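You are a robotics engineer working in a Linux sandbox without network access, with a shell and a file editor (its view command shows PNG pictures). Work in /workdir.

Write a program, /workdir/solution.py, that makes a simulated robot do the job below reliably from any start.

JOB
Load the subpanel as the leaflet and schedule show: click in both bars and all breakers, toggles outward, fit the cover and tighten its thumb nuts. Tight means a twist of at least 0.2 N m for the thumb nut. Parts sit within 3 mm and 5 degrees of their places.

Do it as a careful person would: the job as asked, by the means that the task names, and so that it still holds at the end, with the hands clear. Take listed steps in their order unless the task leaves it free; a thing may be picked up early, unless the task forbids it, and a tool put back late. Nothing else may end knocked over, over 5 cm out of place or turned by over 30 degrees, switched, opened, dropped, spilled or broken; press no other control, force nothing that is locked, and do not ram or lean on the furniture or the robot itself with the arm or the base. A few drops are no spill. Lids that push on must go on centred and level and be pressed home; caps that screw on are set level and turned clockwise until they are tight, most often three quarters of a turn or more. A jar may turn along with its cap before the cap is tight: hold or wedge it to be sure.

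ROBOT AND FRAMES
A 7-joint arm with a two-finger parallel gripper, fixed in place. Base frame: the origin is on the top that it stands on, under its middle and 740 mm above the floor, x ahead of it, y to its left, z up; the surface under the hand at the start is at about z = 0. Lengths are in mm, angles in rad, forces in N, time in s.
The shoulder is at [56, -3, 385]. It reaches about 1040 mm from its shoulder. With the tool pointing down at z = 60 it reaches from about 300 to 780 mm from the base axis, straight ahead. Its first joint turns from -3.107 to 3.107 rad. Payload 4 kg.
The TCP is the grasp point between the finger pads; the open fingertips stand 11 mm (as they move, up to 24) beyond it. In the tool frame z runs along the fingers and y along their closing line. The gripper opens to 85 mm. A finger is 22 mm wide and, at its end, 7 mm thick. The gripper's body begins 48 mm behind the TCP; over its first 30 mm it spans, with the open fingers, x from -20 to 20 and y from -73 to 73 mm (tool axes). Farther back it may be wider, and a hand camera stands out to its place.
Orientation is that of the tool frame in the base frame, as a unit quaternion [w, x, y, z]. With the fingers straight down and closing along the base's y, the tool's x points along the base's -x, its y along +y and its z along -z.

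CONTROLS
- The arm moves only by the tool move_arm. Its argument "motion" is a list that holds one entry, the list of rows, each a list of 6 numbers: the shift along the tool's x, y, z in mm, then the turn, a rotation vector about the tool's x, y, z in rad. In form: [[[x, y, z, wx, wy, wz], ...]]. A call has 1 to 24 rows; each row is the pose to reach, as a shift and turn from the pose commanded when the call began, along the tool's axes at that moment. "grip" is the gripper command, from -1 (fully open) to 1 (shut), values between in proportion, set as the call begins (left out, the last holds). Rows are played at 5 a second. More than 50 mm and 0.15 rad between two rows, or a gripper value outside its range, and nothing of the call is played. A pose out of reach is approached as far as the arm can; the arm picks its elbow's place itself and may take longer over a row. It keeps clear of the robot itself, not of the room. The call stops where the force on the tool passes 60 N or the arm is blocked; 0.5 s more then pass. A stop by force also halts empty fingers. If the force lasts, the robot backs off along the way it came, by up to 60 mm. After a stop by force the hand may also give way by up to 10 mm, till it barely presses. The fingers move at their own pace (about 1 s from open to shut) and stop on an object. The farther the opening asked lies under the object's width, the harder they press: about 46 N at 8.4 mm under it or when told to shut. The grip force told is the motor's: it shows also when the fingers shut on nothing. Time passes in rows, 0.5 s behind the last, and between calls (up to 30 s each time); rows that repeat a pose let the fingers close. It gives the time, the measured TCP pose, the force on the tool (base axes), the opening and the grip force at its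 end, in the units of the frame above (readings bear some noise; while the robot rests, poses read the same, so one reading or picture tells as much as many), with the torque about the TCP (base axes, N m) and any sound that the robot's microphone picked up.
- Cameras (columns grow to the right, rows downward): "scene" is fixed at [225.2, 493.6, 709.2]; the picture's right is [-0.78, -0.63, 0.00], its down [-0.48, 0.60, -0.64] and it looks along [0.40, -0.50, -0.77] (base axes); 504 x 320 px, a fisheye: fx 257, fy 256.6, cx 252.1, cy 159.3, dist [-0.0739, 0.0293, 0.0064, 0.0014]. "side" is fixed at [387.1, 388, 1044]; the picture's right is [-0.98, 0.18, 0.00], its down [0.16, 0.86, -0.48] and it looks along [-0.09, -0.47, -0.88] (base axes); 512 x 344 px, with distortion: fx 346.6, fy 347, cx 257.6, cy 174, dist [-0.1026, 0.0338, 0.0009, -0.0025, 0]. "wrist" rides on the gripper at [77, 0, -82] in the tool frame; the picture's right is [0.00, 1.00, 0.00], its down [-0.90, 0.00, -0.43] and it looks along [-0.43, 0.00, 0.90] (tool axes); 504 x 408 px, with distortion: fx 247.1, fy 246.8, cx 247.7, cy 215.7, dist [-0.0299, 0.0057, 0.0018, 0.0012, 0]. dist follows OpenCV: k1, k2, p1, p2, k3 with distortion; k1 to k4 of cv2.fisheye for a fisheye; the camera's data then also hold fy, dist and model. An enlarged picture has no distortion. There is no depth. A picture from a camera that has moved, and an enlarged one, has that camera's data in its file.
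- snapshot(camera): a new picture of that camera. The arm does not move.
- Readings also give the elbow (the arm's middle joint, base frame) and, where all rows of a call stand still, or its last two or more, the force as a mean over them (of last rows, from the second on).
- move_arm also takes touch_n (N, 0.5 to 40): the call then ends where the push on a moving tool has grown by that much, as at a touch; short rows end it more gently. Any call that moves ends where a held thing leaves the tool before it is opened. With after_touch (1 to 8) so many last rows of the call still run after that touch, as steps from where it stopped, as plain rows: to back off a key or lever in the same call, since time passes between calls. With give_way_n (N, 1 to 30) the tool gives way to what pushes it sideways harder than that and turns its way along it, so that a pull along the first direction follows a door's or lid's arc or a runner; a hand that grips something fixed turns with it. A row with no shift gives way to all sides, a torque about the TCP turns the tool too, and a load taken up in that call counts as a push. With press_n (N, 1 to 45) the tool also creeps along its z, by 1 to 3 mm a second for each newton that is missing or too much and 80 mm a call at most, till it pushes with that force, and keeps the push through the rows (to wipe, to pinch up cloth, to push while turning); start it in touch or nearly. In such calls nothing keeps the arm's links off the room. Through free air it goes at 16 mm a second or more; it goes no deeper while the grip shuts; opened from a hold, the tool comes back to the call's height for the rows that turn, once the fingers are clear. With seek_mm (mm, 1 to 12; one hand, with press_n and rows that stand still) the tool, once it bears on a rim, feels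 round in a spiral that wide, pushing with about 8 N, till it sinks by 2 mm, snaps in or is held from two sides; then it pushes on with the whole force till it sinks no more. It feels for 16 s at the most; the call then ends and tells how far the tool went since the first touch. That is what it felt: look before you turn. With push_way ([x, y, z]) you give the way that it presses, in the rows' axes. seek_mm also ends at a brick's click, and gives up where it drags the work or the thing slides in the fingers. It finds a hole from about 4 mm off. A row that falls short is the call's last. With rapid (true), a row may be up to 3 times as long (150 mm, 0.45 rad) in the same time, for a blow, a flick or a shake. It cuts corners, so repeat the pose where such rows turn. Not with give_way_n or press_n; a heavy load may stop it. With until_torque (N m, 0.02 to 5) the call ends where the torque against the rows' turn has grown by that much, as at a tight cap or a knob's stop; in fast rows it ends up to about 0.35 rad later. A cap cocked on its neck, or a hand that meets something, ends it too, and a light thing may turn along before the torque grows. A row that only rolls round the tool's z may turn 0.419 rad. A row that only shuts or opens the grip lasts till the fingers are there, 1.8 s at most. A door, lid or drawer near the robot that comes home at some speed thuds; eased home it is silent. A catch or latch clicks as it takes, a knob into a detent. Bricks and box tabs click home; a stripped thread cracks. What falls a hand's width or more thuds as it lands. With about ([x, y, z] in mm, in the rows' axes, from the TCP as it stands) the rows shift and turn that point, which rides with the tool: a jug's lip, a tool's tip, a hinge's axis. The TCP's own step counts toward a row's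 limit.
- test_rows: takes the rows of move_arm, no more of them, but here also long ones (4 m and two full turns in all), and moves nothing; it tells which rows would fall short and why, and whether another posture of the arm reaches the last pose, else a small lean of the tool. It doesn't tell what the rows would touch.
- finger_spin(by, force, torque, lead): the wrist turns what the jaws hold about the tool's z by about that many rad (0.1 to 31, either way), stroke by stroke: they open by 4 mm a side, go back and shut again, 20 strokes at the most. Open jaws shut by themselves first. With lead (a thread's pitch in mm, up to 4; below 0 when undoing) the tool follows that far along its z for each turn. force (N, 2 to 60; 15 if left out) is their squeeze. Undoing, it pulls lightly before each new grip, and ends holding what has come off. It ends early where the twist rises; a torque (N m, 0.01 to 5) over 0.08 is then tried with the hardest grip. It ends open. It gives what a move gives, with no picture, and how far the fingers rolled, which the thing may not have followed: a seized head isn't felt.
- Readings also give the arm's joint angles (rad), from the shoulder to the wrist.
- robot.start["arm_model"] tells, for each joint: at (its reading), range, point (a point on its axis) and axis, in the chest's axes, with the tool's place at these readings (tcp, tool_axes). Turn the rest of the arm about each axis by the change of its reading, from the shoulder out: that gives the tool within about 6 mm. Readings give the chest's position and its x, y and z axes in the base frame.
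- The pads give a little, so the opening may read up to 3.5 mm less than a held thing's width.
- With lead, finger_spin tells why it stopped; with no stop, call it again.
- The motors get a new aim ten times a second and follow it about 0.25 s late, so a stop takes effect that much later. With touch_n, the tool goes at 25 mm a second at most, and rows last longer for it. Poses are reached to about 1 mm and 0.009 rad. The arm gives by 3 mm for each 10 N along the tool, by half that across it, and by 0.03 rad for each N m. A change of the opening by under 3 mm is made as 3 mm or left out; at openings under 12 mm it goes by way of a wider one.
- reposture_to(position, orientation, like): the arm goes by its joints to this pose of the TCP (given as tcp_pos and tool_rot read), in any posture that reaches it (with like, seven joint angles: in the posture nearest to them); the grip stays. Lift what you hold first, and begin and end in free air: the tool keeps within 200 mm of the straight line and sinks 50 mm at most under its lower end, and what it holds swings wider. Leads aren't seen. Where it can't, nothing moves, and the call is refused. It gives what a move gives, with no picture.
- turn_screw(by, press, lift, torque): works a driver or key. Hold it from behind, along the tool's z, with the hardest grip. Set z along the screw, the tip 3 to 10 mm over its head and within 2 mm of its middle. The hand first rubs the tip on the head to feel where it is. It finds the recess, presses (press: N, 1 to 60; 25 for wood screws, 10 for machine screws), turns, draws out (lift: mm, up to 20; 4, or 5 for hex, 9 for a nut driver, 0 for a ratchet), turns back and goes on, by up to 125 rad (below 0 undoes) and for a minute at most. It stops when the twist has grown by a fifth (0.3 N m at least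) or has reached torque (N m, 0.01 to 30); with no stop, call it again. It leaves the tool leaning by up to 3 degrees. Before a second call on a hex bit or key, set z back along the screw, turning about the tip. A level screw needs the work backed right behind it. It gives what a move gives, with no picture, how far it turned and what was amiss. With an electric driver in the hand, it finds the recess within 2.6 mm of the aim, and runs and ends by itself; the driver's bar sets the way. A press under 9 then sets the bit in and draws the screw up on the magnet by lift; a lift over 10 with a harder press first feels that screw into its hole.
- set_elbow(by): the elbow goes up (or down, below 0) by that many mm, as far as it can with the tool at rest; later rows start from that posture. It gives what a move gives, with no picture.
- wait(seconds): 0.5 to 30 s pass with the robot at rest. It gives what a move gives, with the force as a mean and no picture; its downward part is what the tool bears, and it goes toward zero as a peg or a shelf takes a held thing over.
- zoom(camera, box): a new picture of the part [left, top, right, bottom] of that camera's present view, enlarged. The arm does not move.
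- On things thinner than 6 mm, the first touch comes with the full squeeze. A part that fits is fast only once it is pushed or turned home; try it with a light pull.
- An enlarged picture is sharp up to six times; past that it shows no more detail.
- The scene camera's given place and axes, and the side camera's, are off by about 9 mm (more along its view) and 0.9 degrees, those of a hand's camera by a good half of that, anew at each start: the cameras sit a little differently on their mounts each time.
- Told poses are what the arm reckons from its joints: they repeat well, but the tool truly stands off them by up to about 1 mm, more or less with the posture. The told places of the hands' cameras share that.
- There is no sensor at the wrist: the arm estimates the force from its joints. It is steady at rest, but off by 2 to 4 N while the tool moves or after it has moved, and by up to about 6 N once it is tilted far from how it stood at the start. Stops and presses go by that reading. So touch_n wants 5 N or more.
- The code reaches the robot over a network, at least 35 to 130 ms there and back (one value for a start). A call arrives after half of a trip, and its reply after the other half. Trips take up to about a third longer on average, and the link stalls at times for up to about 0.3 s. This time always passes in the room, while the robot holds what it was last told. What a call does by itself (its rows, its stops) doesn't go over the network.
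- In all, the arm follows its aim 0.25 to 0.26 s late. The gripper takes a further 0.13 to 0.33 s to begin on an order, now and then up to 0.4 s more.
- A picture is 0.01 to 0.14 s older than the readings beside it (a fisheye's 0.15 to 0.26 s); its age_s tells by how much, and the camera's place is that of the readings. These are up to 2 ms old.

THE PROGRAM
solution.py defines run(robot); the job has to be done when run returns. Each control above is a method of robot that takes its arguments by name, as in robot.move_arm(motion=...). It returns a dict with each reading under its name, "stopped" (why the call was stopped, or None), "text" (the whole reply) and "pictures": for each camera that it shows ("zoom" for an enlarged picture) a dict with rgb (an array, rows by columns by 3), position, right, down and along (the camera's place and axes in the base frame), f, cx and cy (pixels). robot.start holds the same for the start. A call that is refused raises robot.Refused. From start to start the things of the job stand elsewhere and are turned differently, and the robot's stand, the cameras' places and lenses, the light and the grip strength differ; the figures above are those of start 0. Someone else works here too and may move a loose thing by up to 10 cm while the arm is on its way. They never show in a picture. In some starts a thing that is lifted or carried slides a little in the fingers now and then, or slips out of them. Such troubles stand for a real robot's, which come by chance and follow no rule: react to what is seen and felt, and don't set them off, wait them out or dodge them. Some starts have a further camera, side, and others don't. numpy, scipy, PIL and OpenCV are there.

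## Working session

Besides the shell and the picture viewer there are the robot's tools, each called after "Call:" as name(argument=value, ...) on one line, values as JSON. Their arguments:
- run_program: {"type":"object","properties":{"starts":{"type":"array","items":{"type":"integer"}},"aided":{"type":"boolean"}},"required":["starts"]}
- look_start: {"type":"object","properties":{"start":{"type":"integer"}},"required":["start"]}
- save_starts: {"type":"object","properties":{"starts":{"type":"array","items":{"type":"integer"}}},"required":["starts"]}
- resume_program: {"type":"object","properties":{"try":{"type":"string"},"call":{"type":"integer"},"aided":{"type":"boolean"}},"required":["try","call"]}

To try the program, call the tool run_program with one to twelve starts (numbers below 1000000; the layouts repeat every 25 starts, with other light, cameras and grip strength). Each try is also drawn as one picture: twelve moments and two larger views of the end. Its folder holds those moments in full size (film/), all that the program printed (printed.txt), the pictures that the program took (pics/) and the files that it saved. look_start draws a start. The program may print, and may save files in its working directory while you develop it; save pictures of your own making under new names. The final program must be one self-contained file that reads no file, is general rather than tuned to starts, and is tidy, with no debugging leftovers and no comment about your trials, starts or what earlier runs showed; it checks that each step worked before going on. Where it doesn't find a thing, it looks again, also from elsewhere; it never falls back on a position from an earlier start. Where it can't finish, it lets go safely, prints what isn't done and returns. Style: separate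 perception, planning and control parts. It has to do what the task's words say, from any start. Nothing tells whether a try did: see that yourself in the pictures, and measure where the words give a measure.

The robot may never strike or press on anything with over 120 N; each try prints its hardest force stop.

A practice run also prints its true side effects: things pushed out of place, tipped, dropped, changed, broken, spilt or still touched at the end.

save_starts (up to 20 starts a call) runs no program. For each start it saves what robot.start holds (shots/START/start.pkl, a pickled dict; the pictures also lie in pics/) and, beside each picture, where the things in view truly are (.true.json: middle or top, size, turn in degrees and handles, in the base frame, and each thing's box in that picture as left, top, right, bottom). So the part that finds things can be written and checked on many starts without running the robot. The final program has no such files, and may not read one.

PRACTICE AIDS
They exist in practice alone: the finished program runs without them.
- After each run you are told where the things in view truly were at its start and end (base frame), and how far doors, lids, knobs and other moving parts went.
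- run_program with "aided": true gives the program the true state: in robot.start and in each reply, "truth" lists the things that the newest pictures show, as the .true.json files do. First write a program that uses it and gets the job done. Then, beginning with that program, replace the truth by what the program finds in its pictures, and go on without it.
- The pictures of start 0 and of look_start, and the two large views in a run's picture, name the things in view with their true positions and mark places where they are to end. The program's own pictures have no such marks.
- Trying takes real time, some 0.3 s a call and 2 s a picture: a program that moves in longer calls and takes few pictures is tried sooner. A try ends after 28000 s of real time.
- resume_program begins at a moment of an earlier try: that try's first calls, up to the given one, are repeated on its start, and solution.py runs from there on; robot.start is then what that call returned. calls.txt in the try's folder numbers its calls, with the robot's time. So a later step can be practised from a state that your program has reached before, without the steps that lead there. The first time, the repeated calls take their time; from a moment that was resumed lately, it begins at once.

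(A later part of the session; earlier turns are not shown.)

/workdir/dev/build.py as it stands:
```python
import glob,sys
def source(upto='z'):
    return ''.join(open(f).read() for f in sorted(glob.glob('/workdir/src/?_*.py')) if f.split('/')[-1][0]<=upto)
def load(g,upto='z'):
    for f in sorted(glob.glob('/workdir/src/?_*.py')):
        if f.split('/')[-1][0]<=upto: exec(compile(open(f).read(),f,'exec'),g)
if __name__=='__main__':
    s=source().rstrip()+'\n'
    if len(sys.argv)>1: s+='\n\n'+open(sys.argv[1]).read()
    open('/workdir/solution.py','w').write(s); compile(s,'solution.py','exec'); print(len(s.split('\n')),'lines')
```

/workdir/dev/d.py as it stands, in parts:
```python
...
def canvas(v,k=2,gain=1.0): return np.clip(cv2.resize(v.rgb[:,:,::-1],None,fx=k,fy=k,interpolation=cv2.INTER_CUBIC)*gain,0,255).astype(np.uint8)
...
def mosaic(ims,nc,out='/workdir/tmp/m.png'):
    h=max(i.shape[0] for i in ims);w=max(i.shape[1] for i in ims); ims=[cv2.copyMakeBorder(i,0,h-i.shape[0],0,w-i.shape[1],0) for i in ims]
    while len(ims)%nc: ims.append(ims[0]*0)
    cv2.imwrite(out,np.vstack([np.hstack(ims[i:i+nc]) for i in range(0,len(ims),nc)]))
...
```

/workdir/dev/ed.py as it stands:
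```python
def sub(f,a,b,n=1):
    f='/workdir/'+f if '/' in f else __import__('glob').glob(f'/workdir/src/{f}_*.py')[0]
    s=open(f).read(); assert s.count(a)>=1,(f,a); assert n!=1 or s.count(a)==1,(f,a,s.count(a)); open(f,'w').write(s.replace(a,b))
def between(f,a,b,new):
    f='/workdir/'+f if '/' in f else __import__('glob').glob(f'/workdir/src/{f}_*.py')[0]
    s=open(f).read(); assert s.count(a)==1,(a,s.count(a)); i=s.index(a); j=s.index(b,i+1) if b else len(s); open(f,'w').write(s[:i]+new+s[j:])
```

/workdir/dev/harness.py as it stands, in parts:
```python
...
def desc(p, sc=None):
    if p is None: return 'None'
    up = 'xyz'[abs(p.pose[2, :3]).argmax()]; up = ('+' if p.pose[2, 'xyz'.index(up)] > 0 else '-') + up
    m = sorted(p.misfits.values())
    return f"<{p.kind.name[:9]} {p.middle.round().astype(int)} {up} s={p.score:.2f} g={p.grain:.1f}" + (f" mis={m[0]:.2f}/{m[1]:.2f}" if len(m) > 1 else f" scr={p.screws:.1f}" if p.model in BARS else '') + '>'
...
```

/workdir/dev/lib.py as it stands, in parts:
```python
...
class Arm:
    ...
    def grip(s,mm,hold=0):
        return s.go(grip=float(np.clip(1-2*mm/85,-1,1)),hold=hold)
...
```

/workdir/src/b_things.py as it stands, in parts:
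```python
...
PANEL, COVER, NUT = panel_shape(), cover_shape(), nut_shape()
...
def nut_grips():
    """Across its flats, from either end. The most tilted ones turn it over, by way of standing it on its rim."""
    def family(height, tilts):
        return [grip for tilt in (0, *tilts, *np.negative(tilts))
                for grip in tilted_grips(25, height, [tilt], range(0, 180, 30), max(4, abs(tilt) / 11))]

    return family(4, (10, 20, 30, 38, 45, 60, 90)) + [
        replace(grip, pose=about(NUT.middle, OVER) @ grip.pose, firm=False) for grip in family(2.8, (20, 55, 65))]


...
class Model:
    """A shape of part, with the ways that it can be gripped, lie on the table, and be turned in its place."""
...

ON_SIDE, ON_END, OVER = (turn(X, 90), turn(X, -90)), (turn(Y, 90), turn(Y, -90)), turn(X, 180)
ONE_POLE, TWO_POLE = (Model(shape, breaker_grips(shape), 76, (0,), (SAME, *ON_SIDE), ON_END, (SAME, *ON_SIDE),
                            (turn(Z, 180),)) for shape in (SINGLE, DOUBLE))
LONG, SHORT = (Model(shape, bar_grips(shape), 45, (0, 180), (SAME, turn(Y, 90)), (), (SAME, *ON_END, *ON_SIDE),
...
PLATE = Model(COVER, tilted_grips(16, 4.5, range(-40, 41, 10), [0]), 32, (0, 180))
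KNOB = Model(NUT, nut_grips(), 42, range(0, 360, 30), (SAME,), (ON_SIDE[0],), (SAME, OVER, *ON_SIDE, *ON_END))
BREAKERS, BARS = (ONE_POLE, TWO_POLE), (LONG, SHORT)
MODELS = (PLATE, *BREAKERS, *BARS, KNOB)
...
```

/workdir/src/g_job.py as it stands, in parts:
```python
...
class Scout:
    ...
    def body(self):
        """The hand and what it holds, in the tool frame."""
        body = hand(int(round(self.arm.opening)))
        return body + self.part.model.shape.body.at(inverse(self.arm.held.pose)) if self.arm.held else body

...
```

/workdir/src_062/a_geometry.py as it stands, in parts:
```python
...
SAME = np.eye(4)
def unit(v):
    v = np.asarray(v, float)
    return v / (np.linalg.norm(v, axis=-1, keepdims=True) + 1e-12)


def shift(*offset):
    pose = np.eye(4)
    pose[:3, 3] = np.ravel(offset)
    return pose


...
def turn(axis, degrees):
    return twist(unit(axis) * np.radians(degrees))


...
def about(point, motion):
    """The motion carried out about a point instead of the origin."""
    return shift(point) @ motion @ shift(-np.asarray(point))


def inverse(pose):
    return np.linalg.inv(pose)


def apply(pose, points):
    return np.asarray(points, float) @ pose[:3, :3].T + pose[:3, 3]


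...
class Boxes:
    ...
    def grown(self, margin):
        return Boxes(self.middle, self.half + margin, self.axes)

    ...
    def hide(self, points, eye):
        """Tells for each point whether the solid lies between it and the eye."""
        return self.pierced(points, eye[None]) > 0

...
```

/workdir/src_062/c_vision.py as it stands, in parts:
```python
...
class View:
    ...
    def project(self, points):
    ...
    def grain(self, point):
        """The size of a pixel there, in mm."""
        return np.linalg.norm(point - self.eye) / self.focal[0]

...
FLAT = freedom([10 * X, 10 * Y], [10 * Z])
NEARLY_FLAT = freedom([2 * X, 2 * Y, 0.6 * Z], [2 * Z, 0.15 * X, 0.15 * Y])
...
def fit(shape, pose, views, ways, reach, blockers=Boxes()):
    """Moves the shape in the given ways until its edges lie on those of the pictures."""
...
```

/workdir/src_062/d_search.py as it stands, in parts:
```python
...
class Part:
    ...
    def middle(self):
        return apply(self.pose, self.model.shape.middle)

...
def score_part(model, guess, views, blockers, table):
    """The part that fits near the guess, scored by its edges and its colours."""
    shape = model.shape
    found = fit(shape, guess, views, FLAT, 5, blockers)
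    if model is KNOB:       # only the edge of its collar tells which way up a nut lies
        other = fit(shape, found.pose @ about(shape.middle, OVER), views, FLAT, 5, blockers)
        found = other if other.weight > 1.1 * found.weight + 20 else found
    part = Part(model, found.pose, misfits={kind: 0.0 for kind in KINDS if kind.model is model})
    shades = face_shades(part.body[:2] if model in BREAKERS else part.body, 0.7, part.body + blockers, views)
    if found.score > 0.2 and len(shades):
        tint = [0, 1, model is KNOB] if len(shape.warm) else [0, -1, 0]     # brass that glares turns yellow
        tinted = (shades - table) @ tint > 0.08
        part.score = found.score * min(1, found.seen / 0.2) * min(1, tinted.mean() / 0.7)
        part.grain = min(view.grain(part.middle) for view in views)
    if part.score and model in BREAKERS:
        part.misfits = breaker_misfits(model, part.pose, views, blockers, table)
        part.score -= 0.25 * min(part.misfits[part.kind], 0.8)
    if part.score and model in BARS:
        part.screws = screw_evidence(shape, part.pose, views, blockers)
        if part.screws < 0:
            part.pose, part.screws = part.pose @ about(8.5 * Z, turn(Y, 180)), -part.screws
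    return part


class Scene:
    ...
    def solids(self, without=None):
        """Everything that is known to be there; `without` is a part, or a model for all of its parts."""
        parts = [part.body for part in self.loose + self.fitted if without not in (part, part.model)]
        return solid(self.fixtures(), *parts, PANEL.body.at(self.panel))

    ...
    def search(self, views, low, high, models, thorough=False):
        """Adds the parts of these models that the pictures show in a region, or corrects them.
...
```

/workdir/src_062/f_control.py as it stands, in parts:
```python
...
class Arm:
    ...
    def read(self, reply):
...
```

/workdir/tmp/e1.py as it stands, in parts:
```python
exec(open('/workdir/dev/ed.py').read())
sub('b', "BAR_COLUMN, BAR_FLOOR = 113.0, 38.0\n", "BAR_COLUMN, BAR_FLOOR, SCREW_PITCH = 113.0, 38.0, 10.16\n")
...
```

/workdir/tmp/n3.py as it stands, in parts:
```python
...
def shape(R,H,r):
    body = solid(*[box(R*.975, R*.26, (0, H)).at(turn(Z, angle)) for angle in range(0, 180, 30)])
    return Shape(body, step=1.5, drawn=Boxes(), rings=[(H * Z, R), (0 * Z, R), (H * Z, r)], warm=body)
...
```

View /workdir/runs/063_start474/film.png

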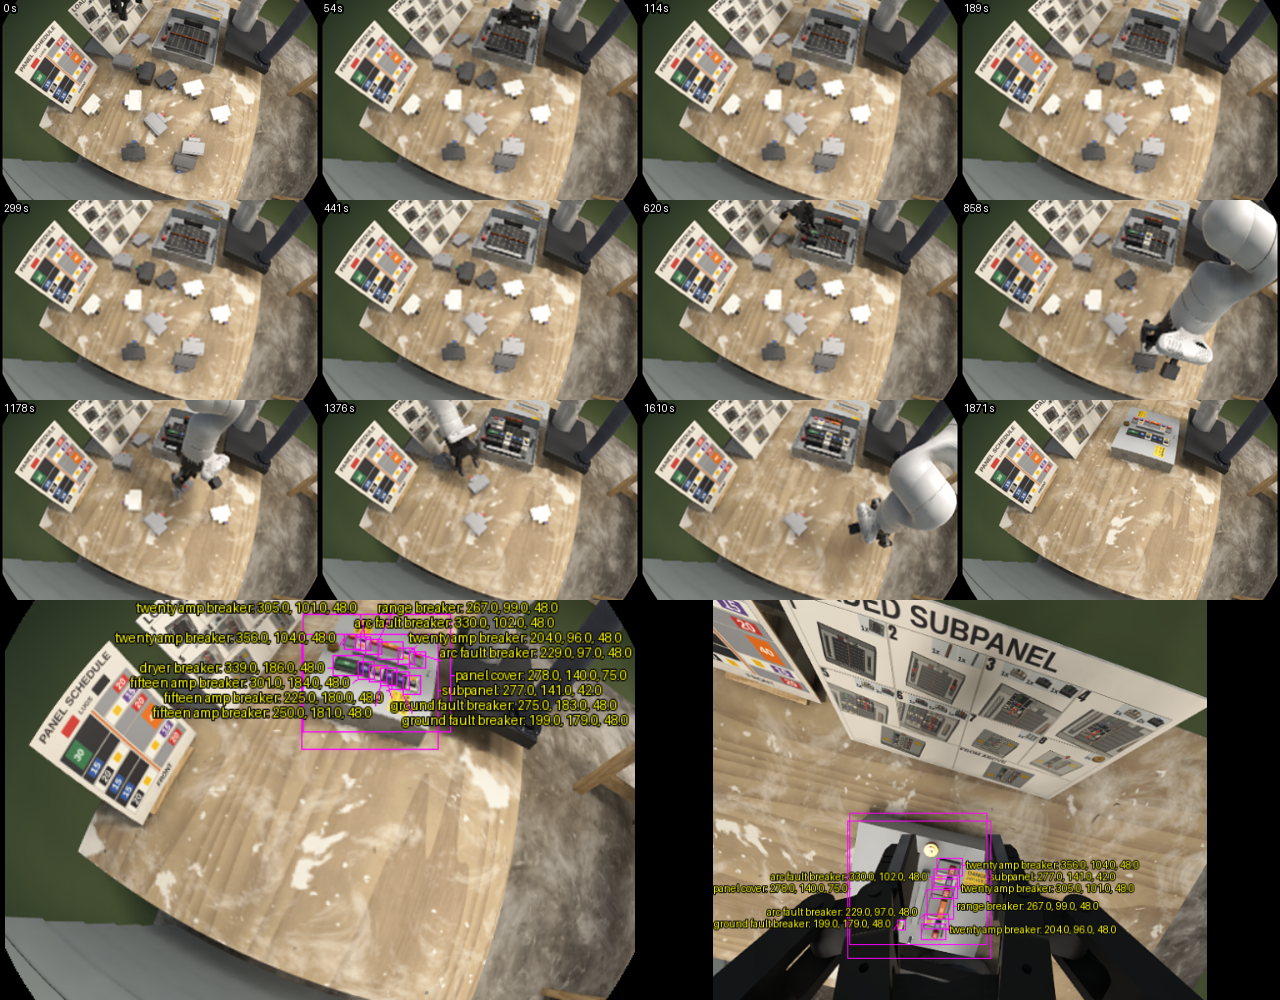

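```bash
cd /workdir && sed -n 1,80p dev/d.py; ls runs/063_start474/v09[1-6]*.pkl
```

```text
import sys,pickle,glob,json,time; sys.path.insert(0,'/workdir/dev')
import build; build.load(globals())
from layouts import things as truth_things
np.set_printoptions(precision=2,suppress=True,linewidth=200)
STARTS=sorted(int(d.split('/')[-1]) for d in glob.glob('/workdir/data/*'))
def LV(f,mount=np.eye(4)):
    p=pickle.load(open(f if f.endswith('.pkl') else f+'.pkl','rb')); T=np.eye(4); T[:3,:3]=p['rot'];T[:3,3]=p['tcp']
    v=View(p,frame(p['position'],np.array(p['right']),p['along']),p['opening'],mount); v.read=T; return v
def views(s,pat,mount=np.eye(4)): return [LV(f,mount) for f in sorted(glob.glob(f'/workdir/data/{s}/{pat}.pkl'))]
def true_pose(s,name):
    t=[t for t in truth_things(s) if t['name']==name][0]; return shift(*t['centre'][:2],0)@turn(Z,t['yaw'])
def canvas(v,k=2,gain=1.0): return np.clip(cv2.resize(v.rgb[:,:,::-1],None,fx=k,fy=k,interpolation=cv2.INTER_CUBIC)*gain,0,255).astype(np.uint8)
def dots(im,v,P,col=(0,255,0),r=0):
    k=im.shape[1]/v.size[0]
    for u,w in np.round((v.project(P)+.5)*k-.5).astype(int):
        if 0<=u<im.shape[1] and 0<=w<im.shape[0]: im[max(w-r,0):w+r+1,max(u-r,0):u+r+1]=col
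def draw(im,v,shape,pose,col=(0,255,0),r=0):
    ok=~shape.body.grown(-.15).hide(shape.sharp,apply(inverse(pose),v.eye)); dots(im,v,apply(pose,shape.points[ok]),col,r)
def wire(im,v,B,col=(0,255,255)):
    C=B.corners().reshape(-1,8,3)
    for c in C:
        for i in range(8):
            for b in (1,2,4):
                if not i&b: dots(im,v,np.linspace(c[i],c[i|b],int(np.linalg.norm(c[i]-c[i|b])*2)+2),col)
def mosaic(ims,nc,out='/workdir/tmp/m.png'):
    h=max(i.shape[0] for i in ims);w=max(i.shape[1] for i in ims); ims=[cv2.copyMakeBorder(i,0,h-i.shape[0],0,w-i.shape[1],0) for i in ims]
    while len(ims)%nc: ims.append(ims[0]*0)
    cv2.imwrite(out,np.vstack([np.hstack(ims[i:i+nc]) for i in range(0,len(ims),nc)]))
def show6(T): return np.r_[T[:3,3],np.degrees(rotvec(T))]
def unpack(d): return d and Part(MODELS[d['model']], d['pose'], d['score'], {KINDS[k]: v for k, v in d['misfits'].items()}, d['grain'], d['screws'])
def load_scene(d):
    if not d: return None
    sc = Scene(d['table']); sc.panel = d['panel']; sc.boards = {(LEAFLET, SCHEDULE_BOARD)[k]: v for k, v in d['boards'].items()}
    sc.loose = [unpack(p) for p in d['loose']]; sc.fitted = [unpack(p) for p in d['fitted']]; return sc
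def RD(run): return sorted(glob.glob(f"/workdir/runs/{run}*"),key=len)[0]
def RV(run,n,mount=None):
    p=pickle.load(open(f'{RD(run)}/v{n:04d}.pkl','rb')); p['rgb']=cv2.imdecode(p['jpg'],1)[:,:,::-1].copy()
    v=View(p,p['told'],p['opening'],p['mount'] if mount is None else mount); v.d=p; v.n=n; v.scene=load_scene(p['scene']); v.part=unpack(p['part']); return v
def RVS(run,a=0,b=9999,mount=None): return [RV(run,n,mount) for n in sorted(int(f[-8:-4]) for f in glob.glob(RD(run)+'/v*.pkl')) if a<=n<=b]
def RS(run,k):
    st=pickle.load(open(f'{RD(run)}/state{k:02d}.pkl','rb')); return load_scene(st['scene']),st
def desc(p):
    if p is None: return 'None'
    up = 'xyz'[abs(p.pose[2, :3]).argmax()]; up = ('+' if p.pose[2, 'xyz'.index(up)] > 0 else '-') + up
    m = sorted(p.misfits.values())
    return f"<{p.kind.name[:9]} {p.middle.round().astype(int)} {up} s={p.score:.2f} g={p.grain:.1f}" + (f" mis={m[0]:.2f}/{m[1]:.2f}" if len(m) > 1 else f" scr={p.screws:.1f}" if p.model in BARS else '') + '>'
def overlay(v,sc,k=2,gain=1.0):
    im=canvas(v,k,gain)
    for p in sc.loose+sc.fitted: draw(im,v,p.model.shape,p.pose,(0,255,0) if p in sc.loose else (255,255,0))
    return im
runs/063_start474/v0914.pkl
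runs/063_start474/v0917.pkl
runs/063_start474/v0918.pkl
runs/063_start474/v0921.pkl
runs/063_start474/v0929.pkl
runs/063_start474/v0944.pkl
runs/063_start474/v0951.pkl
runs/063_start474/v0960.pkl
runs/063_start474/v0967.pkl
```

```bash
cd /workdir && sed -n 1,204p src/c_vision.py; sed -n 330,466p src/d_search.py
```

```text
# ======================================================================================
# Perception: pictures, and fitting a shape's edges to them
# ======================================================================================

class View:
    """A picture of the hand camera, with the place of the camera and of the fingers."""

    def __init__(self, picture, told, opening, mount):
        self.rgb = picture['rgb']
        self.tone = cv2.GaussianBlur(np.sqrt(self.rgb.astype(np.float32) + 4), (0, 0), 0.7)
        self.size = np.array(self.rgb.shape[1::-1])
        self.focal = np.array([picture['f'], picture.get('fy', picture['f'])], float)
        self.centre = np.array([picture['cx'], picture['cy']], float)
        self.distortion = picture.get('dist', np.zeros(5))
        self.told, self.tool = told, told @ inverse(CAMERA_ON_TOOL)
        self.fingers = (fingers(int(round(opening))) + box(30, 38, (-90, -64))).at(self.tool)
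        self.remount(mount)

    def remount(self, mount):
        """Takes account of how the camera truly sits on its mount."""
        self.pose = self.told @ mount
        self.eye = self.pose[:3, 3]

    def project(self, points):
        local = (points - self.eye) @ self.pose[:3, :3]
        depth = np.maximum(local[..., 2], 1e-3)
        x, y = np.clip(local[..., 0] / depth, -2, 2), np.clip(local[..., 1] / depth, -2, 2)
        k1, k2, p1, p2, k3 = self.distortion
        r2 = x * x + y * y
        radial = 1 + r2 * (k1 + r2 * (k2 + r2 * k3))
        bent = np.stack([x * radial + 2 * p1 * x * y + p2 * (r2 + 2 * x * x),
                         y * radial + 2 * p2 * x * y + p1 * (r2 + 2 * y * y)], -1)
        return bent * self.focal + self.centre

    def grain(self, point):
        """The size of a pixel there, in mm."""
        return np.linalg.norm(point - self.eye) / self.focal[0]

    def frames(self, points, border=4):
        pixels = self.project(points)
        return ((pixels > border) & (pixels < self.size - 1 - border)).all(-1)

    def shows(self, points, blockers):
        """Tells which points lie in the picture with neither the fingers nor a blocker before them."""
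        shown = self.frames(points)
        if shown.any():
            middle = points[shown].mean(0)
            spread = np.linalg.norm(points[shown] - middle, axis=1).max()
            sight = np.linspace(middle, self.eye, int(np.linalg.norm(self.eye - middle) / 30) + 2)
            blockers = self.fingers.grown(1.5) + blockers
            near = blockers[blockers.distance(sight).min(1) < spread + 15]
            shown[shown] = ~near.hide(points[shown], self.eye)
        return shown

    def sample(self, image, pixels):
        flat = pixels.reshape(len(pixels), -1, 2).astype(np.float32)
        values = cv2.remap(image, flat, None, cv2.INTER_LINEAR, borderMode=cv2.BORDER_REPLICATE)
        return values.reshape(pixels.shape[:-1] + image.shape[2:])

    def sketch(self, shape):
        """The same view with nothing in it but the edges of a shape."""
        seen = self.frames(shape.points)
        seen[seen] = ~shape.body.grown(-0.15).hide(shape.sharp[seen], self.eye)
        half = shape.tangents * shape.lengths[:, None] / 2
        lines = self.project(np.stack([shape.points - half, shape.points + half], 1)[seen])
        drawing, canvas = copy(self), np.full_like(self.tone, 5)
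        cv2.polylines(canvas, np.rint(8 * lines).astype(np.int32), False, (15, 15, 15), shift=3)
        drawing.tone = cv2.GaussianBlur(canvas, (0, 0), 0.7)
        return drawing

    def colours(self, points):
        return self.sample(self.rgb, self.project(points)) if len(points) else np.zeros((0, 3))


@dataclass
class Edges:
    """What pictures show across a shape's edges: per edge point, the nearest steps in colour."""
    point: np.ndarray
    across: np.ndarray
    pixel: np.ndarray       # mm per pixel across the edge
    length: np.ndarray      # of the point's piece of edge, in pixels
    offset: np.ndarray
    strength: np.ndarray

    @staticmethod
    def joined(parts):
        return Edges(*(np.concatenate(column) for column in zip(*(vars(part).values() for part in parts))))

    def match(self, moved, spread):
        """Offset and weight of the step that suits each point best once it has moved across."""
        spread = np.maximum(spread, 0.7 * self.pixel)[:, None]
        weight = self.strength * np.exp(-0.5 * ((self.offset - moved[..., None]) / spread) ** 2)
        best = weight.argmax(-1)
        return self.offset[np.arange(len(self.point)), best], weight.max(-1)

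    def slopes(self, pivot):
        """How far each point moves across its edge for a shift, and a turn about the pivot."""
        return np.hstack([self.across, np.cross(self.point - pivot, self.across)])


def find_edges(shape, pose, view, reach, blockers):
    """Looks for colour steps within `reach` of each visible edge point; None if there are few."""
    eye = apply(inverse(pose), view.eye)
    sight, grain = unit(shape.points - eye), np.linalg.norm(shape.points - eye, axis=1) / view.focal[0]
    facing = np.linalg.norm(np.cross(sight, shape.tangents), axis=1)
    resolved = shape.outline | (abs((sight * shape.discs).sum(1)) > 2.5 * grain)
    seen = (facing > 0.3) & resolved & view.frames(apply(pose, shape.points))
    seen[seen] = ~shape.body.grown(-0.15).hide(shape.sharp[seen], eye)
    seen[seen] = view.shows(apply(pose, shape.points[seen]), blockers)
    if seen.sum() < 6:
        return None
    point, tangent = apply(pose, shape.points[seen]), shape.tangents[seen] @ pose[:3, :3].T
    across = unit(np.cross(point - view.eye, tangent))
    at = view.project(point)
    along = unit(view.project(point + 0.5 * tangent) - at)
    normal = along[:, ::-1] * [-1, 1]
    per_mm = ((view.project(point + 0.5 * across) - at) * normal).sum(1) * 2
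    normal, pixel = normal * np.sign(per_mm)[:, None], 1 / abs(per_mm)
    span = int(np.clip(reach / np.median(pixel), 2, 60)) + 2
    run = np.arange(-span, span + 0.1, 0.5)
    grid = (at[:, None, None] + run[:, None, None] * normal[:, None, None]
            + np.array([-1.5, 0, 1.5])[:, None] * along[:, None, None])
    strip = view.sample(view.tone, grid)
    profile = strip.mean(2)
    step = np.linalg.norm(profile[:, 2:] - profile[:, :-2], axis=2)
    askew = np.linalg.norm(strip[:, 2:-2, 2] - strip[:, 2:-2, 0], axis=2) / 3
    before, here, after = step[:, :-2], step[:, 1:-1], step[:, 2:]
    peak = (here > before) & (here >= after)
    offset = run[2:-2] + 0.25 * (before - after) / np.minimum(before + after - 2 * here, -1e-6)
    clear = np.maximum(here - askew, 0) * peak
    strength = clear ** 2 / (clear ** 2 + 0.3 ** 2)
    order = np.argsort(-strength * (1 - 0.3 * abs(run[2:-2]) / span), axis=1)[:, :5]
    strength = np.pad(np.take_along_axis(strength, order, 1), ((0, 0), (0, 5 - order.shape[1])))
    offset = np.pad(np.take_along_axis(offset * peak, order, 1), ((0, 0), (0, 5 - order.shape[1])))
    return Edges(point, across, pixel, (shape.lengths * facing / grain)[seen], offset * pixel[:, None], strength)


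def settle(edges, slopes, spread, start=None, known=0.0, worth=20):
    """Least squares on the matched steps, drawn ever tighter. The unknowns are scaled so that
    1 is their usual size; `known` is how far they have strayed from their usual value already.
    The points err together, so they count as no more than `worth` independent ones."""
    change = np.zeros(slopes.shape[1]) if start is None else start
    for width in np.geomspace(max(spread, 0.25), 0.25, 6):
        offset, weight = edges.match(slopes @ change, width)
        weight = weight * worth / max(weight.sum(), worth) / (0.25 * edges.pixel ** 2 + 0.25 ** 2)
        system = slopes.T @ (slopes * weight[:, None]) + np.eye(len(change))
        change = np.linalg.solve(system, slopes.T @ (weight * offset) - known)
    return change


def scan(edges, slopes, reach):
    """The best of a grid of values of the first three unknowns, and the grid's step in mm."""
    step = max(reach / 5, 0.8 * np.median(edges.pixel))
    ticks = np.arange(-int(reach / step), int(reach / step) + 1) * step
    scale = np.percentile(abs(slopes[:, :3]), 95, axis=0) + 1e-3
    grid = np.array(list(itertools.product(*[ticks[abs(ticks) <= 3 * s] / s for s in scale])))
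    some = slice(None, None, len(slopes) // 200 + 1)
    few = Edges(*(column[some] for column in vars(edges).values()))
    votes = few.match(grid @ slopes[some, :3].T, 0.6 * step)[1] @ few.length
    return np.pad(grid[votes.argmax()], (0, slopes.shape[1] - 3)), step


def freedom(shifts, turns):
    """The ways that a thing may move, as columns (shift, turn in rad) of their usual size. The
    first two shifts and the first turn are the ones that are searched widely."""
    columns = [np.r_[v, 0, 0, 0] for v in shifts] + [np.r_[0, 0, 0, np.radians(v)] for v in turns]
    columns.insert(2, columns.pop(len(shifts)))
    return np.column_stack(columns)


FLAT = freedom([10 * X, 10 * Y], [10 * Z])
NEARLY_FLAT = freedom([2 * X, 2 * Y, 0.6 * Z], [2 * Z, 0.15 * X, 0.15 * Y])
ALMOST_FIXED = freedom([1.5 * X, 1.5 * Y, 1.0 * Z], [0.3 * Z, 0.15 * X, 0.15 * Y])
ANY_WAY = freedom([10 * X, 10 * Y, 10 * Z], [10 * Z, 5 * X, 5 * Y])


@dataclass
class Fit:
    pose: np.ndarray
    score: float = 0.0      # the share of the visible edges that the pictures bear out
    seen: float = 0.0       # how many edge points were visible, against all in the shape's outline
    weight: float = 0.0     # how many pixels of edge speak for it, beyond what chance gives


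def fit(shape, pose, views, ways, reach, blockers=Boxes()):
    """Moves the shape in the given ways until its edges lie on those of the pictures."""
    result, total = Fit(pose), np.zeros(ways.shape[1])
    for window in [reach] + [w for w in (3.0, 1.2) if w < reach]:
        found = [find_edges(shape, result.pose, view, 1.3 * window, blockers) for view in views]
        if not any(found):
            return Fit(result.pose)
        edges = Edges.joined([part for part in found if part])
        pivot = apply(result.pose, shape.middle)
        slopes = edges.slopes(pivot) @ ways
        start, spread = scan(edges, slopes, window) if window == reach > 1.5 else (None, window / 3)
        change = settle(edges, slopes, spread, start, total)
        total += change
        motion = ways @ change
        matched = edges.match(slopes @ change, 0.4)[1]
        result = Fit(shift(motion[:3]) @ about(pivot, twist(motion[3:])) @ result.pose, matched.mean(),
                     len(slopes) / shape.outline.sum(), (matched - 0.3) @ edges.length)
    return result


        parts = solid(*(part.body for part in self.fitted if part.model in BARS + BREAKERS)).at(inverse(self.panel))
        return Shape(PANEL.body + parts, step=7, bevel=0.35, drawn=PANEL.drawn + parts)

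    def count_fitted(self, part, seat):
        part.pose = seat
        self.loose.remove(part)
        self.fitted.append(part)

    def move_panel(self, pose):
        """Takes over a newer sighting of the panel, which stays flat on the table."""
        pose = flattened(pose)
        for part in self.fitted:
            part.pose = pose @ inverse(self.panel) @ part.pose
        self.panel = pose

    def region(self):
        corners = box(630, (-400, 440), 0).at(self.panel).corners()
        return np.maximum(corners.min(0)[:2], REACH[0]), np.minimum(corners.max(0)[:2], REACH[1])

    def ground(self):
        """Points all over the part of the worktop where something may lie within reach."""
        points = apply(self.panel, [(x, y, 10) for x in range(-600, 601, 40) for y in range(-340, 421, 40)])
        taken = (self.fixtures() + PANEL_HULL.at(self.panel)).distance(points).min(0) < 15
        return points[~taken & (np.linalg.norm((points - SHOULDER)[:, :2], axis=1) < 900)]

    def candidates(self, kind, doubtful):
        """The loose parts that are of this kind, or may be for all that was seen of them."""
        family = next(family for family in self.FAMILIES if kind.model in family)
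        return [part for part in self.loose
                if part.kind is kind or part.model in family and (doubtful or not part.sharp)]

    def panel_guesses(self, views):
        return [found.pose for found in PlanMap(views, self.table, *REACH, 5.0).match(PANEL, SAME, 3)]

    def find_boards(self, views):
        """Looks for the leaflet and the schedule, which stand behind the panel and face its front."""
        guesses = [self.panel @ shift(x, y, 0) for x in range(-500, 501, 40) for y in range(200, 321, 40)]
        self.boards = {}
        for shape in (LEAFLET, SCHEDULE_BOARD):
            blockers = self.fixtures() + PANEL_HULL.at(self.panel)
            fits = [fit(shape, guess, best_views(views, shape, guess, blockers, 2), FLAT, 30, blockers)
                    for guess, gap in zip(guesses, shape.body.gaps(guesses, blockers)) if gap > -15]
            found = max(fits, key=lambda each: each.weight, default=Fit(SAME))
            if found.score > 0.35:
                self.boards[shape] = found.pose

    def track(self, views):
        """Refits the loose parts in view, and drops those that are no longer there."""
        for part in self.loose:
            blockers = self.solids(without=part)
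            if max(shown_share(view, part.model.shape, part.pose, blockers) for view in views) > 0.75:
                now = judge(part.model, part.pose, views, blockers, self.table)
                if now.score > LIKELY and now.grain < 1.5 * part.grain:
                    vars(part).update(vars(now))
                elif now.score < UNLIKELY:
                    self.vanished.append(part)
        self.loose = [part for part in self.loose if part not in self.vanished]

    def search(self, views, low, high, models, thorough=False):
        """Adds the parts of these models that the pictures show in a region, or corrects them.
        A thorough search also tries the places and the ways to lie that only a fall brings about."""
        fixed, plan = self.fixtures() + PANEL_HULL.at(self.panel), None
        for family in self.FAMILIES:
            if not any(model in models and self.due(model) for model in family):
                continue
            if PLATE in family:
                self.search_map(PlanMap(views, self.table, low, high, 5.0, fixed), family, thorough)
            else:
                plan = plan or PlanMap(views, self.table, low, high, 3.0, fixed if thorough else fixed + self.cover())
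                self.search_map(plan, family, thorough)
        for model in MODELS:
            if sum(part.model is model and part.score > SURE for part in self.loose) >= self.due(model):
                self.loose = [part for part in self.loose if part.model is not model or part.score > SURE]

    def search_space(self, views, low, high, place, needed):
        """Adds and returns a part for this place that lies anyhow on or against the known things, if there is one.
        The cover is taken to lie handle up, and nuts don't count against it, for its labels can pass for them."""
        def refit(pose):
            return fit(shape, fit(shape, pose, views, ANY_WAY, 5, solids).pose, views, ANY_WAY, 3, solids)

        def rests(poses, leeway):
            upright = (poses[..., 2, 2] > 0) | (model is not PLATE)
            return upright & (abs(shape.body.gaps(poses, solids + TABLE)) < leeway)

        model, shape = place.kind.model, place.kind.model.shape
        solids = self.solids(without=KNOB if model is PLATE else None)
        solids = solids[solids.distance((low + high)[None] / 2)[:, 0] < np.linalg.norm(high - low)]
        space = SpaceMap(views, self.table, low, high, max(3.0, shape.radius / 25), solids)
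        guesses = np.array(space.match(shape)[:3000])
        guesses = [*guesses[rests(guesses, 8)][:120], *place.seats(self.panel)[:2]]
        fits = sorted(map(refit, guesses), key=lambda each: -each.weight)[:10]
        fits += [refit(each.pose @ about(shape.middle, turn(axis, 180))) for each in fits for axis in (X, Y, Z)]
        found = max((each for each in fits if rests(each.pose, 3.5)), key=lambda each: each.weight, default=Fit(SAME))
        needed = 0.6 if model is PLATE else needed      # the open panel has the cover's outline too
        if found.score > needed and (part := score_part(model, found.pose, views, solids, self.table)).score > UNLIKELY:
            self.loose = [other for other in self.loose if part.body.gaps(SAME, other.body)[0] > -5] + [part]
            return part
        return None

    def due(self, model):
        """How many parts of this model are still to be fitted."""
        return sum(place.kind.model is model for place in PLACES) - sum(part.model is model for part in self.fitted)

    def cover(self):
        return solid(*(part.hull for part in self.loose if part.model is PLATE))

    def search_map(self, plan, family, thorough):
        guesses = [Part(model, found.pose, found.score) for model in family
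                   for rest in model.rests(model.lying + model.fallen * thorough)
                   for found in plan.match(model.shape, rest, 20 if family is BREAKERS else 6)]
        rivals = {}
        for guess in leading([guess for guess in guesses if guess.body.gaps(SAME, plan.blockers)[0] > -7]):
            beside = [part.body for part in self.loose if part.body.gaps(SAME, guess.body)[0] > -4]
            part = judge(guess.model, guess.pose, plan.views, solid(plan.blockers, *beside), self.table)
            rivals[part] = np.clip(guess.score - LIKELY, 0, 0.17) * (family is BREAKERS)
        for part in sorted(rivals, key=lambda rival: -rival.score):
            on_cover = part.model is not PLATE and part.body.gaps(SAME, self.cover())[0] < -3
            needed = SURE if on_cover else LIKELY - rivals[part]        # less where the plan speaks strongly for it
            if part.score > needed and part.body.gaps(SAME, plan.blockers)[0] > -3:
                self.admit(replace(part, pose=shift(2 * on_cover * Z) @ part.pose))

    def admit(self, part):
        """Takes a sighting in, unless it overlaps a part that is better founded."""
        def merit(sighting):
            return sighting.score * {LONG: 0.6, SHORT: 0.6, KNOB: 0.45}.get(sighting.model, 1)

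        clashes = [other for other in self.loose if part.body.gaps(SAME, other.body)[0] < -4
                   or part.model is other.model is PLATE]
        if all(merit(part) > merit(other) and part.grain < 1.5 * other.grain for other in clashes):
            self.loose = [other for other in self.loose if other not in clashes] + [part]


SURE, LIKELY, UNLIKELY = 0.5, 0.33, 0.2     # scores
PLAINLY, FAINTLY = 0.47, 0.4                # scores at which a part that may lie anyhow counts as seen
REACH = (-450, -950), (950, 950)
```

```bash
cd /workdir && cat > tmp/n1.py <<'EOF'
import sys; sys.path.insert(0,'/workdir/dev'); from d import *
run='063_start474'; ims=[]
def crop(v,p,half=30,k=300,poses=()):
    im=canvas(v,1); c=v.project(p[None])[0]; r=half/v.grain(p)
    M=np.array([[k/(2*r),0,k/2-c[0]*k/(2*r)],[0,k/(2*r),k/2-c[1]*k/(2*r)]])
    out=cv2.warpAffine(im,M,(k,k),flags=cv2.INTER_CUBIC)
    o2=out.copy()
    for pose,col in poses:
        ok=~NUT.body.grown(-.15).hide(NUT.sharp,apply(inverse(pose),v.eye))
        for u,w in (np.c_[v.project(apply(pose,NUT.points[ok])),np.ones(ok.sum())]@M.T).round().astype(int):
            cv2.circle(o2,(int(u),int(w)),1,col,-1)
    return out,o2
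top=[];bot=[]
for n in (918,921,929,944):
    v=RV(run,n); sc=v.scene
    if n==929: pose=v.tool@inverse(v.d['held'][0]); me=[p for p in sc.loose if p.model is KNOB and np.allclose(p.pose,v.part.pose)][0]
    elif n==944: me=sc.fitted[-1]; pose=shift(6*Z)@me.pose
    else: me=min([p for p in sc.loose if p.model is KNOB],key=lambda p:np.linalg.norm(p.middle-[647,-117,8])); pose=me.pose
    B=sc.solids(without=me)
    ways=FLAT if n in(918,944) else NEARLY_FLAT
    a=fit(NUT,pose,[v],ways,5,B); b=fit(NUT,a.pose@about(NUT.middle,OVER),[v],ways,5,B)
    print(n,desc(me),f'{a.score:.2f} {a.weight:.0f} | over {b.score:.2f} {b.weight:.0f}', 'slant',np.degrees(np.arccos(unit(v.eye-pose[:3,3])[2])).round())
    o,o2=crop(v,apply(pose,NUT.middle),poses=[(a.pose,(0,255,0))]); top.append(o); bot.append(o2)
mosaic(top+bot,4)
EOF
python tmp/n1.py
```

```text
918 <thumb nut [ 648 -118    8] +z s=0.72 g=1.1> 0.86 352 | over 0.67 417 slant 1.0
921 <thumb nut [ 647 -117    8] +z s=0.81 g=0.2> 0.62 251 | over 0.69 539 slant 36.0
929 <thumb nut [ 649 -117    6] +z s=0.81 g=0.2> 0.64 106 | over 0.71 204 slant 42.0
944 <thumb nut [385 146  75] +z s=0.81 g=0.2> 0.61 129 | over 0.51 174 slant 1.0
```

View /workdir/tmp/m.png

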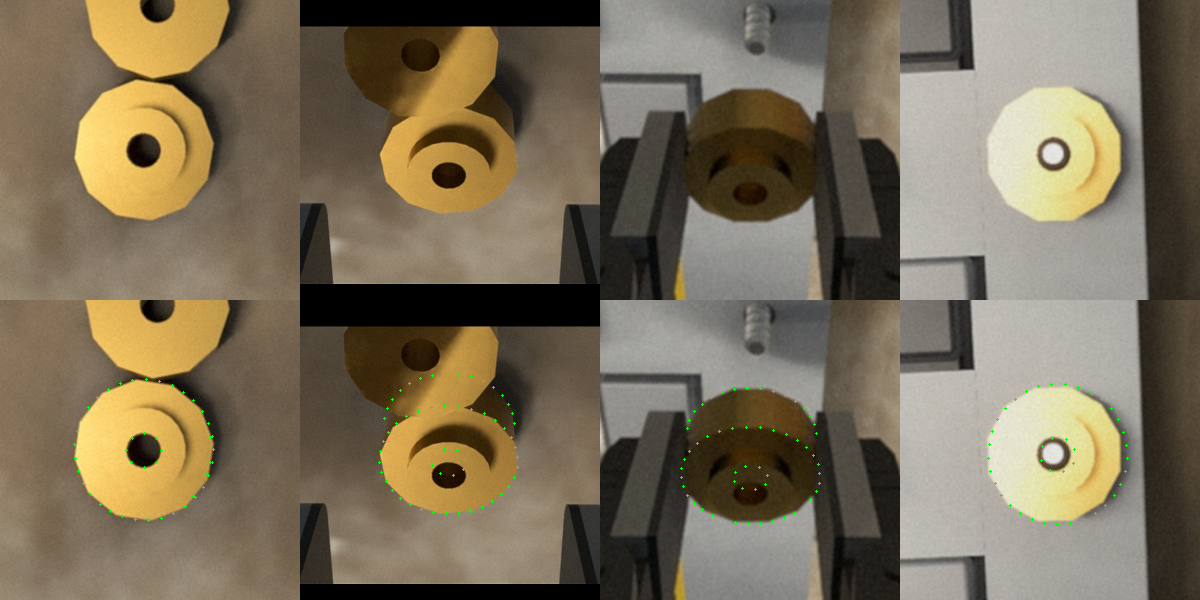

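```bash
cd /workdir && cat > tmp/n2.py <<'EOF'
import sys,re,os; sys.path.insert(0,'/workdir/dev'); from d import *
rows=[]
for folder in sorted(glob.glob('/workdir/runs/0[456]*_start*')):
    if not os.path.exists(folder+'/log.txt'): continue
    run=os.path.basename(folder); step=-1; last=None
    for l in open(folder+'/log.txt'):
        m=re.search(r'fill ===== (\d+)',l)
        if m: step=int(m.group(1))
        if step<15: continue
        kind='hand' if 'in_hand' in l else 'conf' if 'fit confirm' in l else 'insp' if 'inspect ->' in l else None
        if not kind: continue
        n=int(l.split()[0])
        if (kind,n)==last: continue
        last=(kind,n)
        try: v=RV(run,n)
        except Exception: continue
        sc=v.scene; c=[p for p in sc.loose if p.model is KNOB]
        if not c: continue
        if kind=='hand':
            if not v.d['held'] or v.part.model is not KNOB: continue
            pose=v.tool@inverse(v.d['held'][0]); mine=min(c,key=lambda p:np.linalg.norm(p.middle-v.part.middle))
        else:
            mine=min(c,key=lambda p:np.linalg.norm(v.project(p.middle[None])[0]-v.size/2)); pose=mine.pose
        ways=FLAT if kind=='insp' else NEARLY_FLAT
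        B=sc.solids(without=mine); f=fit(NUT,pose,[v],ways,5,B); o=fit(NUT,f.pose@about(NUT.middle,OVER),[v],ways,5,B)
        rows.append((kind,run,n,round(pose[2,2],1),np.degrees(np.arccos(abs(unit(v.eye-pose[:3,3])@pose[:3,2]))),f.score,f.weight,o.score,o.weight))
pickle.dump(rows,open('tmp/n2.pkl','wb'))
for kind in ('insp','conf','hand'):
  for up in (1,-1,0):
    R=[r for r in rows if r[0]==kind and round(r[3])==up and r[5]>0.35]
    if not R: continue
    print(kind,up,len(R), np.percentile([r[8]/max(r[6],1) for r in R],[10,50,75,90,100]))
    for r in sorted(R,key=lambda r:-r[8]/max(r[6],1))[:6]: print('  ',r[1],r[2],f'slant={r[4]:.0f} s={r[5]:.2f} w={r[6]:.0f} -> s={r[7]:.2f} w={r[8]:.0f}')
EOF
time python tmp/n2.py 2>&1 | tail -70; grep -n "def facing" -B22 -A8 src/e_plan.py
```

```text
insp 1 140 [0.36 0.44 0.46 0.5  1.5 ]
   052_start400 901 slant=0 s=0.79 w=274 -> s=0.68 w=411
   053_start407 812 slant=1 s=0.78 w=302 -> s=0.66 w=412
   060_start462 759 slant=0 s=0.82 w=310 -> s=0.66 w=399
   063_start474 918 slant=1 s=0.86 w=352 -> s=0.67 w=417
   060_start458 838 slant=1 s=0.89 w=354 -> s=0.47 w=191
   054_start436 1044 slant=2 s=0.85 w=358 -> s=0.47 w=193
insp 0 1 [2.47 2.47 2.47 2.47 2.47]
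   053_start407 1033 slant=67 s=0.50 w=135 -> s=0.69 w=335
conf 1 73 [0.2  0.29 0.35 0.46 2.14]
   063_start474 921 slant=36 s=0.62 w=251 -> s=0.69 w=539
   058_start449 942 slant=47 s=0.88 w=604 -> s=0.50 w=339
   058_start445 918 slant=46 s=0.84 w=572 -> s=0.48 w=305
   063_start470 912 slant=48 s=0.79 w=507 -> s=0.46 w=267
   060_start457 1186 slant=47 s=0.82 w=538 -> s=0.45 w=259
   060_start456 936 slant=46 s=0.87 w=594 -> s=0.47 w=282
conf -1 1 [0.46 0.46 0.46 0.46 0.46]
   060_start462 763 slant=25 s=0.71 w=706 -> s=0.60 w=326
hand 1 185 [0.05 0.19 0.29 0.42 1.92]
   063_start474 929 slant=43 s=0.64 w=106 -> s=0.71 w=204
   049_start402 1043 slant=53 s=0.87 w=174 -> s=0.50 w=104
   046_start354 875 slant=44 s=0.88 w=183 -> s=0.48 w=104
   046_start358 1066 slant=53 s=0.74 w=139 -> s=0.44 w=78
   049_start407 863 slant=53 s=0.80 w=162 -> s=0.47 w=90
   045_start349 1087 slant=53 s=0.61 w=92 -> s=0.39 w=50
hand 0 2 [0.47 0.56 0.62 0.65 0.67]
   053_start407 826 slant=28 s=0.73 w=233 -> s=0.78 w=157
   052_start400 915 slant=59 s=0.86 w=278 -> s=0.67 w=125
181-    """Poses of the tool for a picture of these points, best first; `sides` are (way to the eye, drawback)."""
182-    middle, options = targets.mean(0), []
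183-    for toward_eye, drawback in sides:
184-        tools = camera_poses(middle, toward_eye, distance)
185-        posture = Posture(tools)
186-        cost = drawback + posture.strain() + 4 * blockers.hide(targets, middle + distance * toward_eye).mean()
187-        cost += (travel(coordinates(start), np.array([coordinates(tool) for tool in tools])) / 800 if roll is None
188-                 else 3 * abs(posture.roll - roll))
189-        cost[np.minimum(hand(opening).gaps(tools, obstacles + TABLE), posture.forearm_gap(obstacles)) < 25] = np.inf
190-        options.append((cost.min(), tools[cost.argmin()]))
191-    return [tool for cost, tool in sorted(options, key=lambda option: option[0]) if np.isfinite(cost)]
192-
193-
194-def overlook(swing, distance=480):
195-    """A pose high over everything, from which the camera sees the worktop on that side."""
196-    return shift(SHOULDER * X + distance * heading(swing) + 400 * Z) @ turn(Z, swing) @ turn(Y, -12) @ DOWN
197-
198-
199-def slanted(degrees, toward):
200-    return np.cos(np.radians(degrees)) * Z + np.sin(np.radians(degrees)) * unit(toward)
201-
202-
203:def facing(normal):
204-    """Sides from which to look at a face."""
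205-    return [(slanted(slant, heading(bearing(normal) + aside)), abs(slant - 50) / 40 + abs(aside) / 40)
206-            for slant in (30, 40, 50, 60) for aside in (-40, -20, 0, 20, 40)] if abs(normal[2]) < 0.5 else FROM_ABOVE
207-
208-
209-def sides_near(way):
210-    """Sides from which to look, the better the nearer they are to this one."""
211-    return [(way, 0.0)] + [(side, 5 * np.linalg.norm(side - way)) for side, _ in FROM_ABOVE]
real	0m14.376s
user	0m14.075s
sys	0m0.204s
```

```bash
cd /workdir && cat > tmp/e2.py <<'EOF'
exec(open('/workdir/dev/ed.py').read())
sub('d', """    if model is KNOB:       # only the edge of its collar tells which way up a nut lies
        other = fit(shape, found.pose @ about(shape.middle, OVER), views, FLAT, 5, blockers)
        found = other if other.weight > 1.1 * found.weight + 20 else found
""", """    if model is KNOB:       # only its collar tells which way up a nut lies, and from above that may show faintly
        other = fit(shape, found.pose @ NUT_OVER, views, FLAT, 5, blockers)
        found = other if other.weight > (1 - 0.25 * found.pose[2, 2]) * found.weight + 20 else found
""")
sub('b', """ON_SIDE, ON_END, OVER = (turn(X, 90), turn(X, -90)), (turn(Y, 90), turn(Y, -90)), turn(X, 180)
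""", """ON_SIDE, ON_END, OVER = (turn(X, 90), turn(X, -90)), (turn(Y, 90), turn(Y, -90)), turn(X, 180)
NUT_OVER = about(NUT.middle, OVER)
""")
sub('b', "replace(grip, pose=about(NUT.middle, OVER) @ grip.pose, firm=False)", "replace(grip, pose=NUT_OVER @ grip.pose, firm=False)")
sub('b', """KNOB = Model(NUT, nut_grips(), 42, range(0, 360, 30), (SAME,), (ON_SIDE[0],), (SAME, OVER, *ON_SIDE, *ON_END))
""", """KNOB = Model(NUT, nut_grips(), 42, range(0, 360, 30), (SAME,), (ON_SIDE[0],), (SAME, OVER, *ON_SIDE, *ON_END),
             (NUT_OVER,))
""")
EOF
python tmp/e2.py; grep -n "OVER" src/*.py | cut -c1-140; grep -B7 "SETBACK it is no longer\|SETBACK it does not lie" runs/063_start468/log.txt | grep -v " \. \|^--" | cut -c1-150 | tr -s ' '
```

```text
src/b_things.py:86:STUD, STUD_TOP, COVER_SEAT = 107.0, 84.0, 66.0
src/b_things.py:103:    studs = mirrored(box(5.5, (STUD - 5.5, STUD + 5.5), (4, COVER_SEAT))
src/b_things.py:104:                     + box(3, (STUD - 3, STUD + 3), (COVER_SEAT, STUD_TOP)), Y)
src/b_things.py:146:PANEL, COVER, NUT = panel_shape(), cover_shape(), nut_shape()
src/b_things.py:243:        replace(grip, pose=NUT_OVER @ grip.pose, firm=False) for grip in family(2.8, (20, 55, 65))]
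src/b_things.py:262:ON_SIDE, ON_END, OVER = (turn(X, 90), turn(X, -90)), (turn(Y, 90), turn(Y, -90)), turn(X, 180)
src/b_things.py:263:NUT_OVER = about(NUT.middle, OVER)
src/b_things.py:268:PLATE = Model(COVER, tilted_grips(16, 4.5, range(-40, 41, 10), [0]), 32, (0, 180))
src/b_things.py:269:KNOB = Model(NUT, nut_grips(), 42, range(0, 360, 30), (SAME,), (ON_SIDE[0],), (SAME, OVER, *ON_SIDE, *ON_END),
src/b_things.py:270:             (NUT_OVER,))
src/b_things.py:292:PANEL_COVER, THUMB_NUT = Kind('cover', PLATE), Kind('thumb nut', KNOB)
src/b_things.py:293:KINDS = [DRYER, RANGE, FIFTEEN, TWENTY, GROUND_FAULT, ARC_FAULT, NEUTRAL_BAR, GROUND_BAR, PANEL_COVER, THUMB_NUT]
src/b_things.py:324:          Place(PANEL_COVER, shift(0, 0, COVER_SEAT), 'on the studs'),
src/b_things.py:325:          Place(THUMB_NUT, shift(0, STUD, COVER_SEAT + 2), 'back stud'),
src/b_things.py:326:          Place(THUMB_NUT, shift(0, -STUD, COVER_SEAT + 2), 'front stud')]
src/d_search.py:291:        other = fit(shape, found.pose @ NUT_OVER, views, FLAT, 5, blockers)
 178 457 fit confirm s=0.73 seen=0.95 [ 0. 0.7 0.1 -0. 0. 0. ]
 178 457 fit confirm s=0.67 seen=0.93 [-0. 0.1 0.2 -0. -0. 0. ]
 178 457 fit confirm s=0.75 seen=0.95 [-0. 0.2 0.3 -0. 0. 0.1]
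 178 457 fit confirm s=0.88 seen=0.95 [-0. 0.1 0.1 -0. 0. -0. ]
 178 457 fit confirm s=0.68 seen=0.87 [-0. -0. 0. -0. 0. 0.]
 178 457 fit confirm s=0.65 seen=0.78 [-0. -0. -0. -0. 0. -0.1]
 178 457 fit confirm s=0.61 seen=0.70 [-0. 0. 0. -0. 0. -0.]
 178 457 SETBACK it does not lie as was thought
 232 561 inspect -> <dryer bre [149 610 25] -y s=0.67 g=0.3 mis=0.08/1.67> cpu=10.6
 232 561 pick_up <dryer bre [149 610 25] -y s=0.67 g=0.3 mis=0.08/1.67>
 236 585 pic zoom
 236 585 fit confirm s=0.78 seen=0.42 [ 0.3 -0.1 -4.6 -0. -0.5 -0. ]
 236 585 SETBACK it is no longer where it was
 240 589 pick_up <dryer bre [149 610 25] -y s=0.63 g=0.3 mis=0.13/1.68>
 245 611 pic zoom
 245 611 fit confirm s=0.85 seen=0.36 [-0. -1.8 -6.2 0. -0.2 -0. ]
 245 611 SETBACK it is no longer where it was
 463 1058 track -> gone cpu=0.1
 463 1058 search -> 14 cpu=2.1
 463 1058 inspect -> <15 A brea [ 32 662 12] -y s=0.64 g=0.3 mis=0.17/1.50> cpu=3.2
 463 1058 pick_up <15 A brea [ 32 662 12] -y s=0.64 g=0.3 mis=0.17/1.50>
 465 1064 pic zoom
 465 1064 fit confirm s=0.62 seen=0.40 [-0.2 0.4 -4.8 0.1 0.7 -0. ]
 465 1064 SETBACK it is no longer where it was
 565 1302 search -> 12 cpu=1.6
 565 1302 inspect -> <15 A brea [ 31 662 12] -y s=0.67 g=0.3 mis=0.03/1.58> cpu=1.9
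 565 1302 pick_up <15 A brea [ 31 662 12] -y s=0.67 g=0.3 mis=0.03/1.58>
 568 1310 pic zoom
 568 1310 fit confirm s=0.74 seen=0.51 [-0.4 -1.2 -5.9 0.1 -0.1 0. ]
 568 1310 SETBACK it is no longer where it was
 633 1440 search -> 11 cpu=5.9
 633 1440 inspect -> <ground fa [341 672 12] -y s=0.70 g=0.3 mis=0.07/0.50> cpu=6.3
 633 1440 pick_up <ground fa [341 672 12] -y s=0.70 g=0.3 mis=0.07/0.50>
 636 1453 pic zoom
 636 1453 fit confirm s=0.69 seen=0.42 [-0.6 -1.4 -5.1 -0. 0. 0. ]
 636 1453 SETBACK it is no longer where it was
 783 1747 let_go snaps=10 pops=0
 785 1750 pick_up <20 A brea [ 94 490 12] +y s=0.73 g=0.3 mis=0.09/1.31>
 787 1753 pic zoom
 787 1753 fit confirm s=0.57 seen=0.40 [-0.1 0.4 -4.5 -0. -0.3 -0. ]
 787 1753 SETBACK it is no longer where it was
 900 1980 inspect -> <range bre [331 794 25] +y s=0.70 g=0.3 mis=0.09/1.96> cpu=8.8
 900 1980 pick_up <range bre [331 794 25] +y s=0.70 g=0.3 mis=0.09/1.96>
 904 1999 pic zoom
 904 1999 fit confirm s=0.67 seen=0.41 [ 0.3 0.9 5.8 -0. 0.4 0. ]
 904 1999 SETBACK it is no longer where it was
 931 2058 pic zoom
 931 2058 fit confirm s=0.07 seen=0.41 [ 2.5 0.5 -2.6 -0. -6. -0. ]
 931 2058 SETBACK it is no longer where it was
 937 2066 track -> gone <thumb nut [ 62 532 13] +y s=0.72 g=1.2> <range bre [254 529 25] +y s=0.72 g=0.3 mis=0.04/1.96> cpu=0.2
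 937 2066 search -> 6 cpu=4.4
 937 2066 inspect -> <range bre [225 581 25] +y s=0.62 g=0.3 mis=0.14/1.79> cpu=4.7
 937 2066 pick_up <range bre [225 581 25] +y s=0.62 g=0.3 mis=0.14/1.79>
 939 2075 pic zoom
 939 2075 fit confirm s=0.65 seen=0.43 [-1.7 1.8 -6. 0. -0.5 0. ]
 939 2075 SETBACK it is no longer where it was
```

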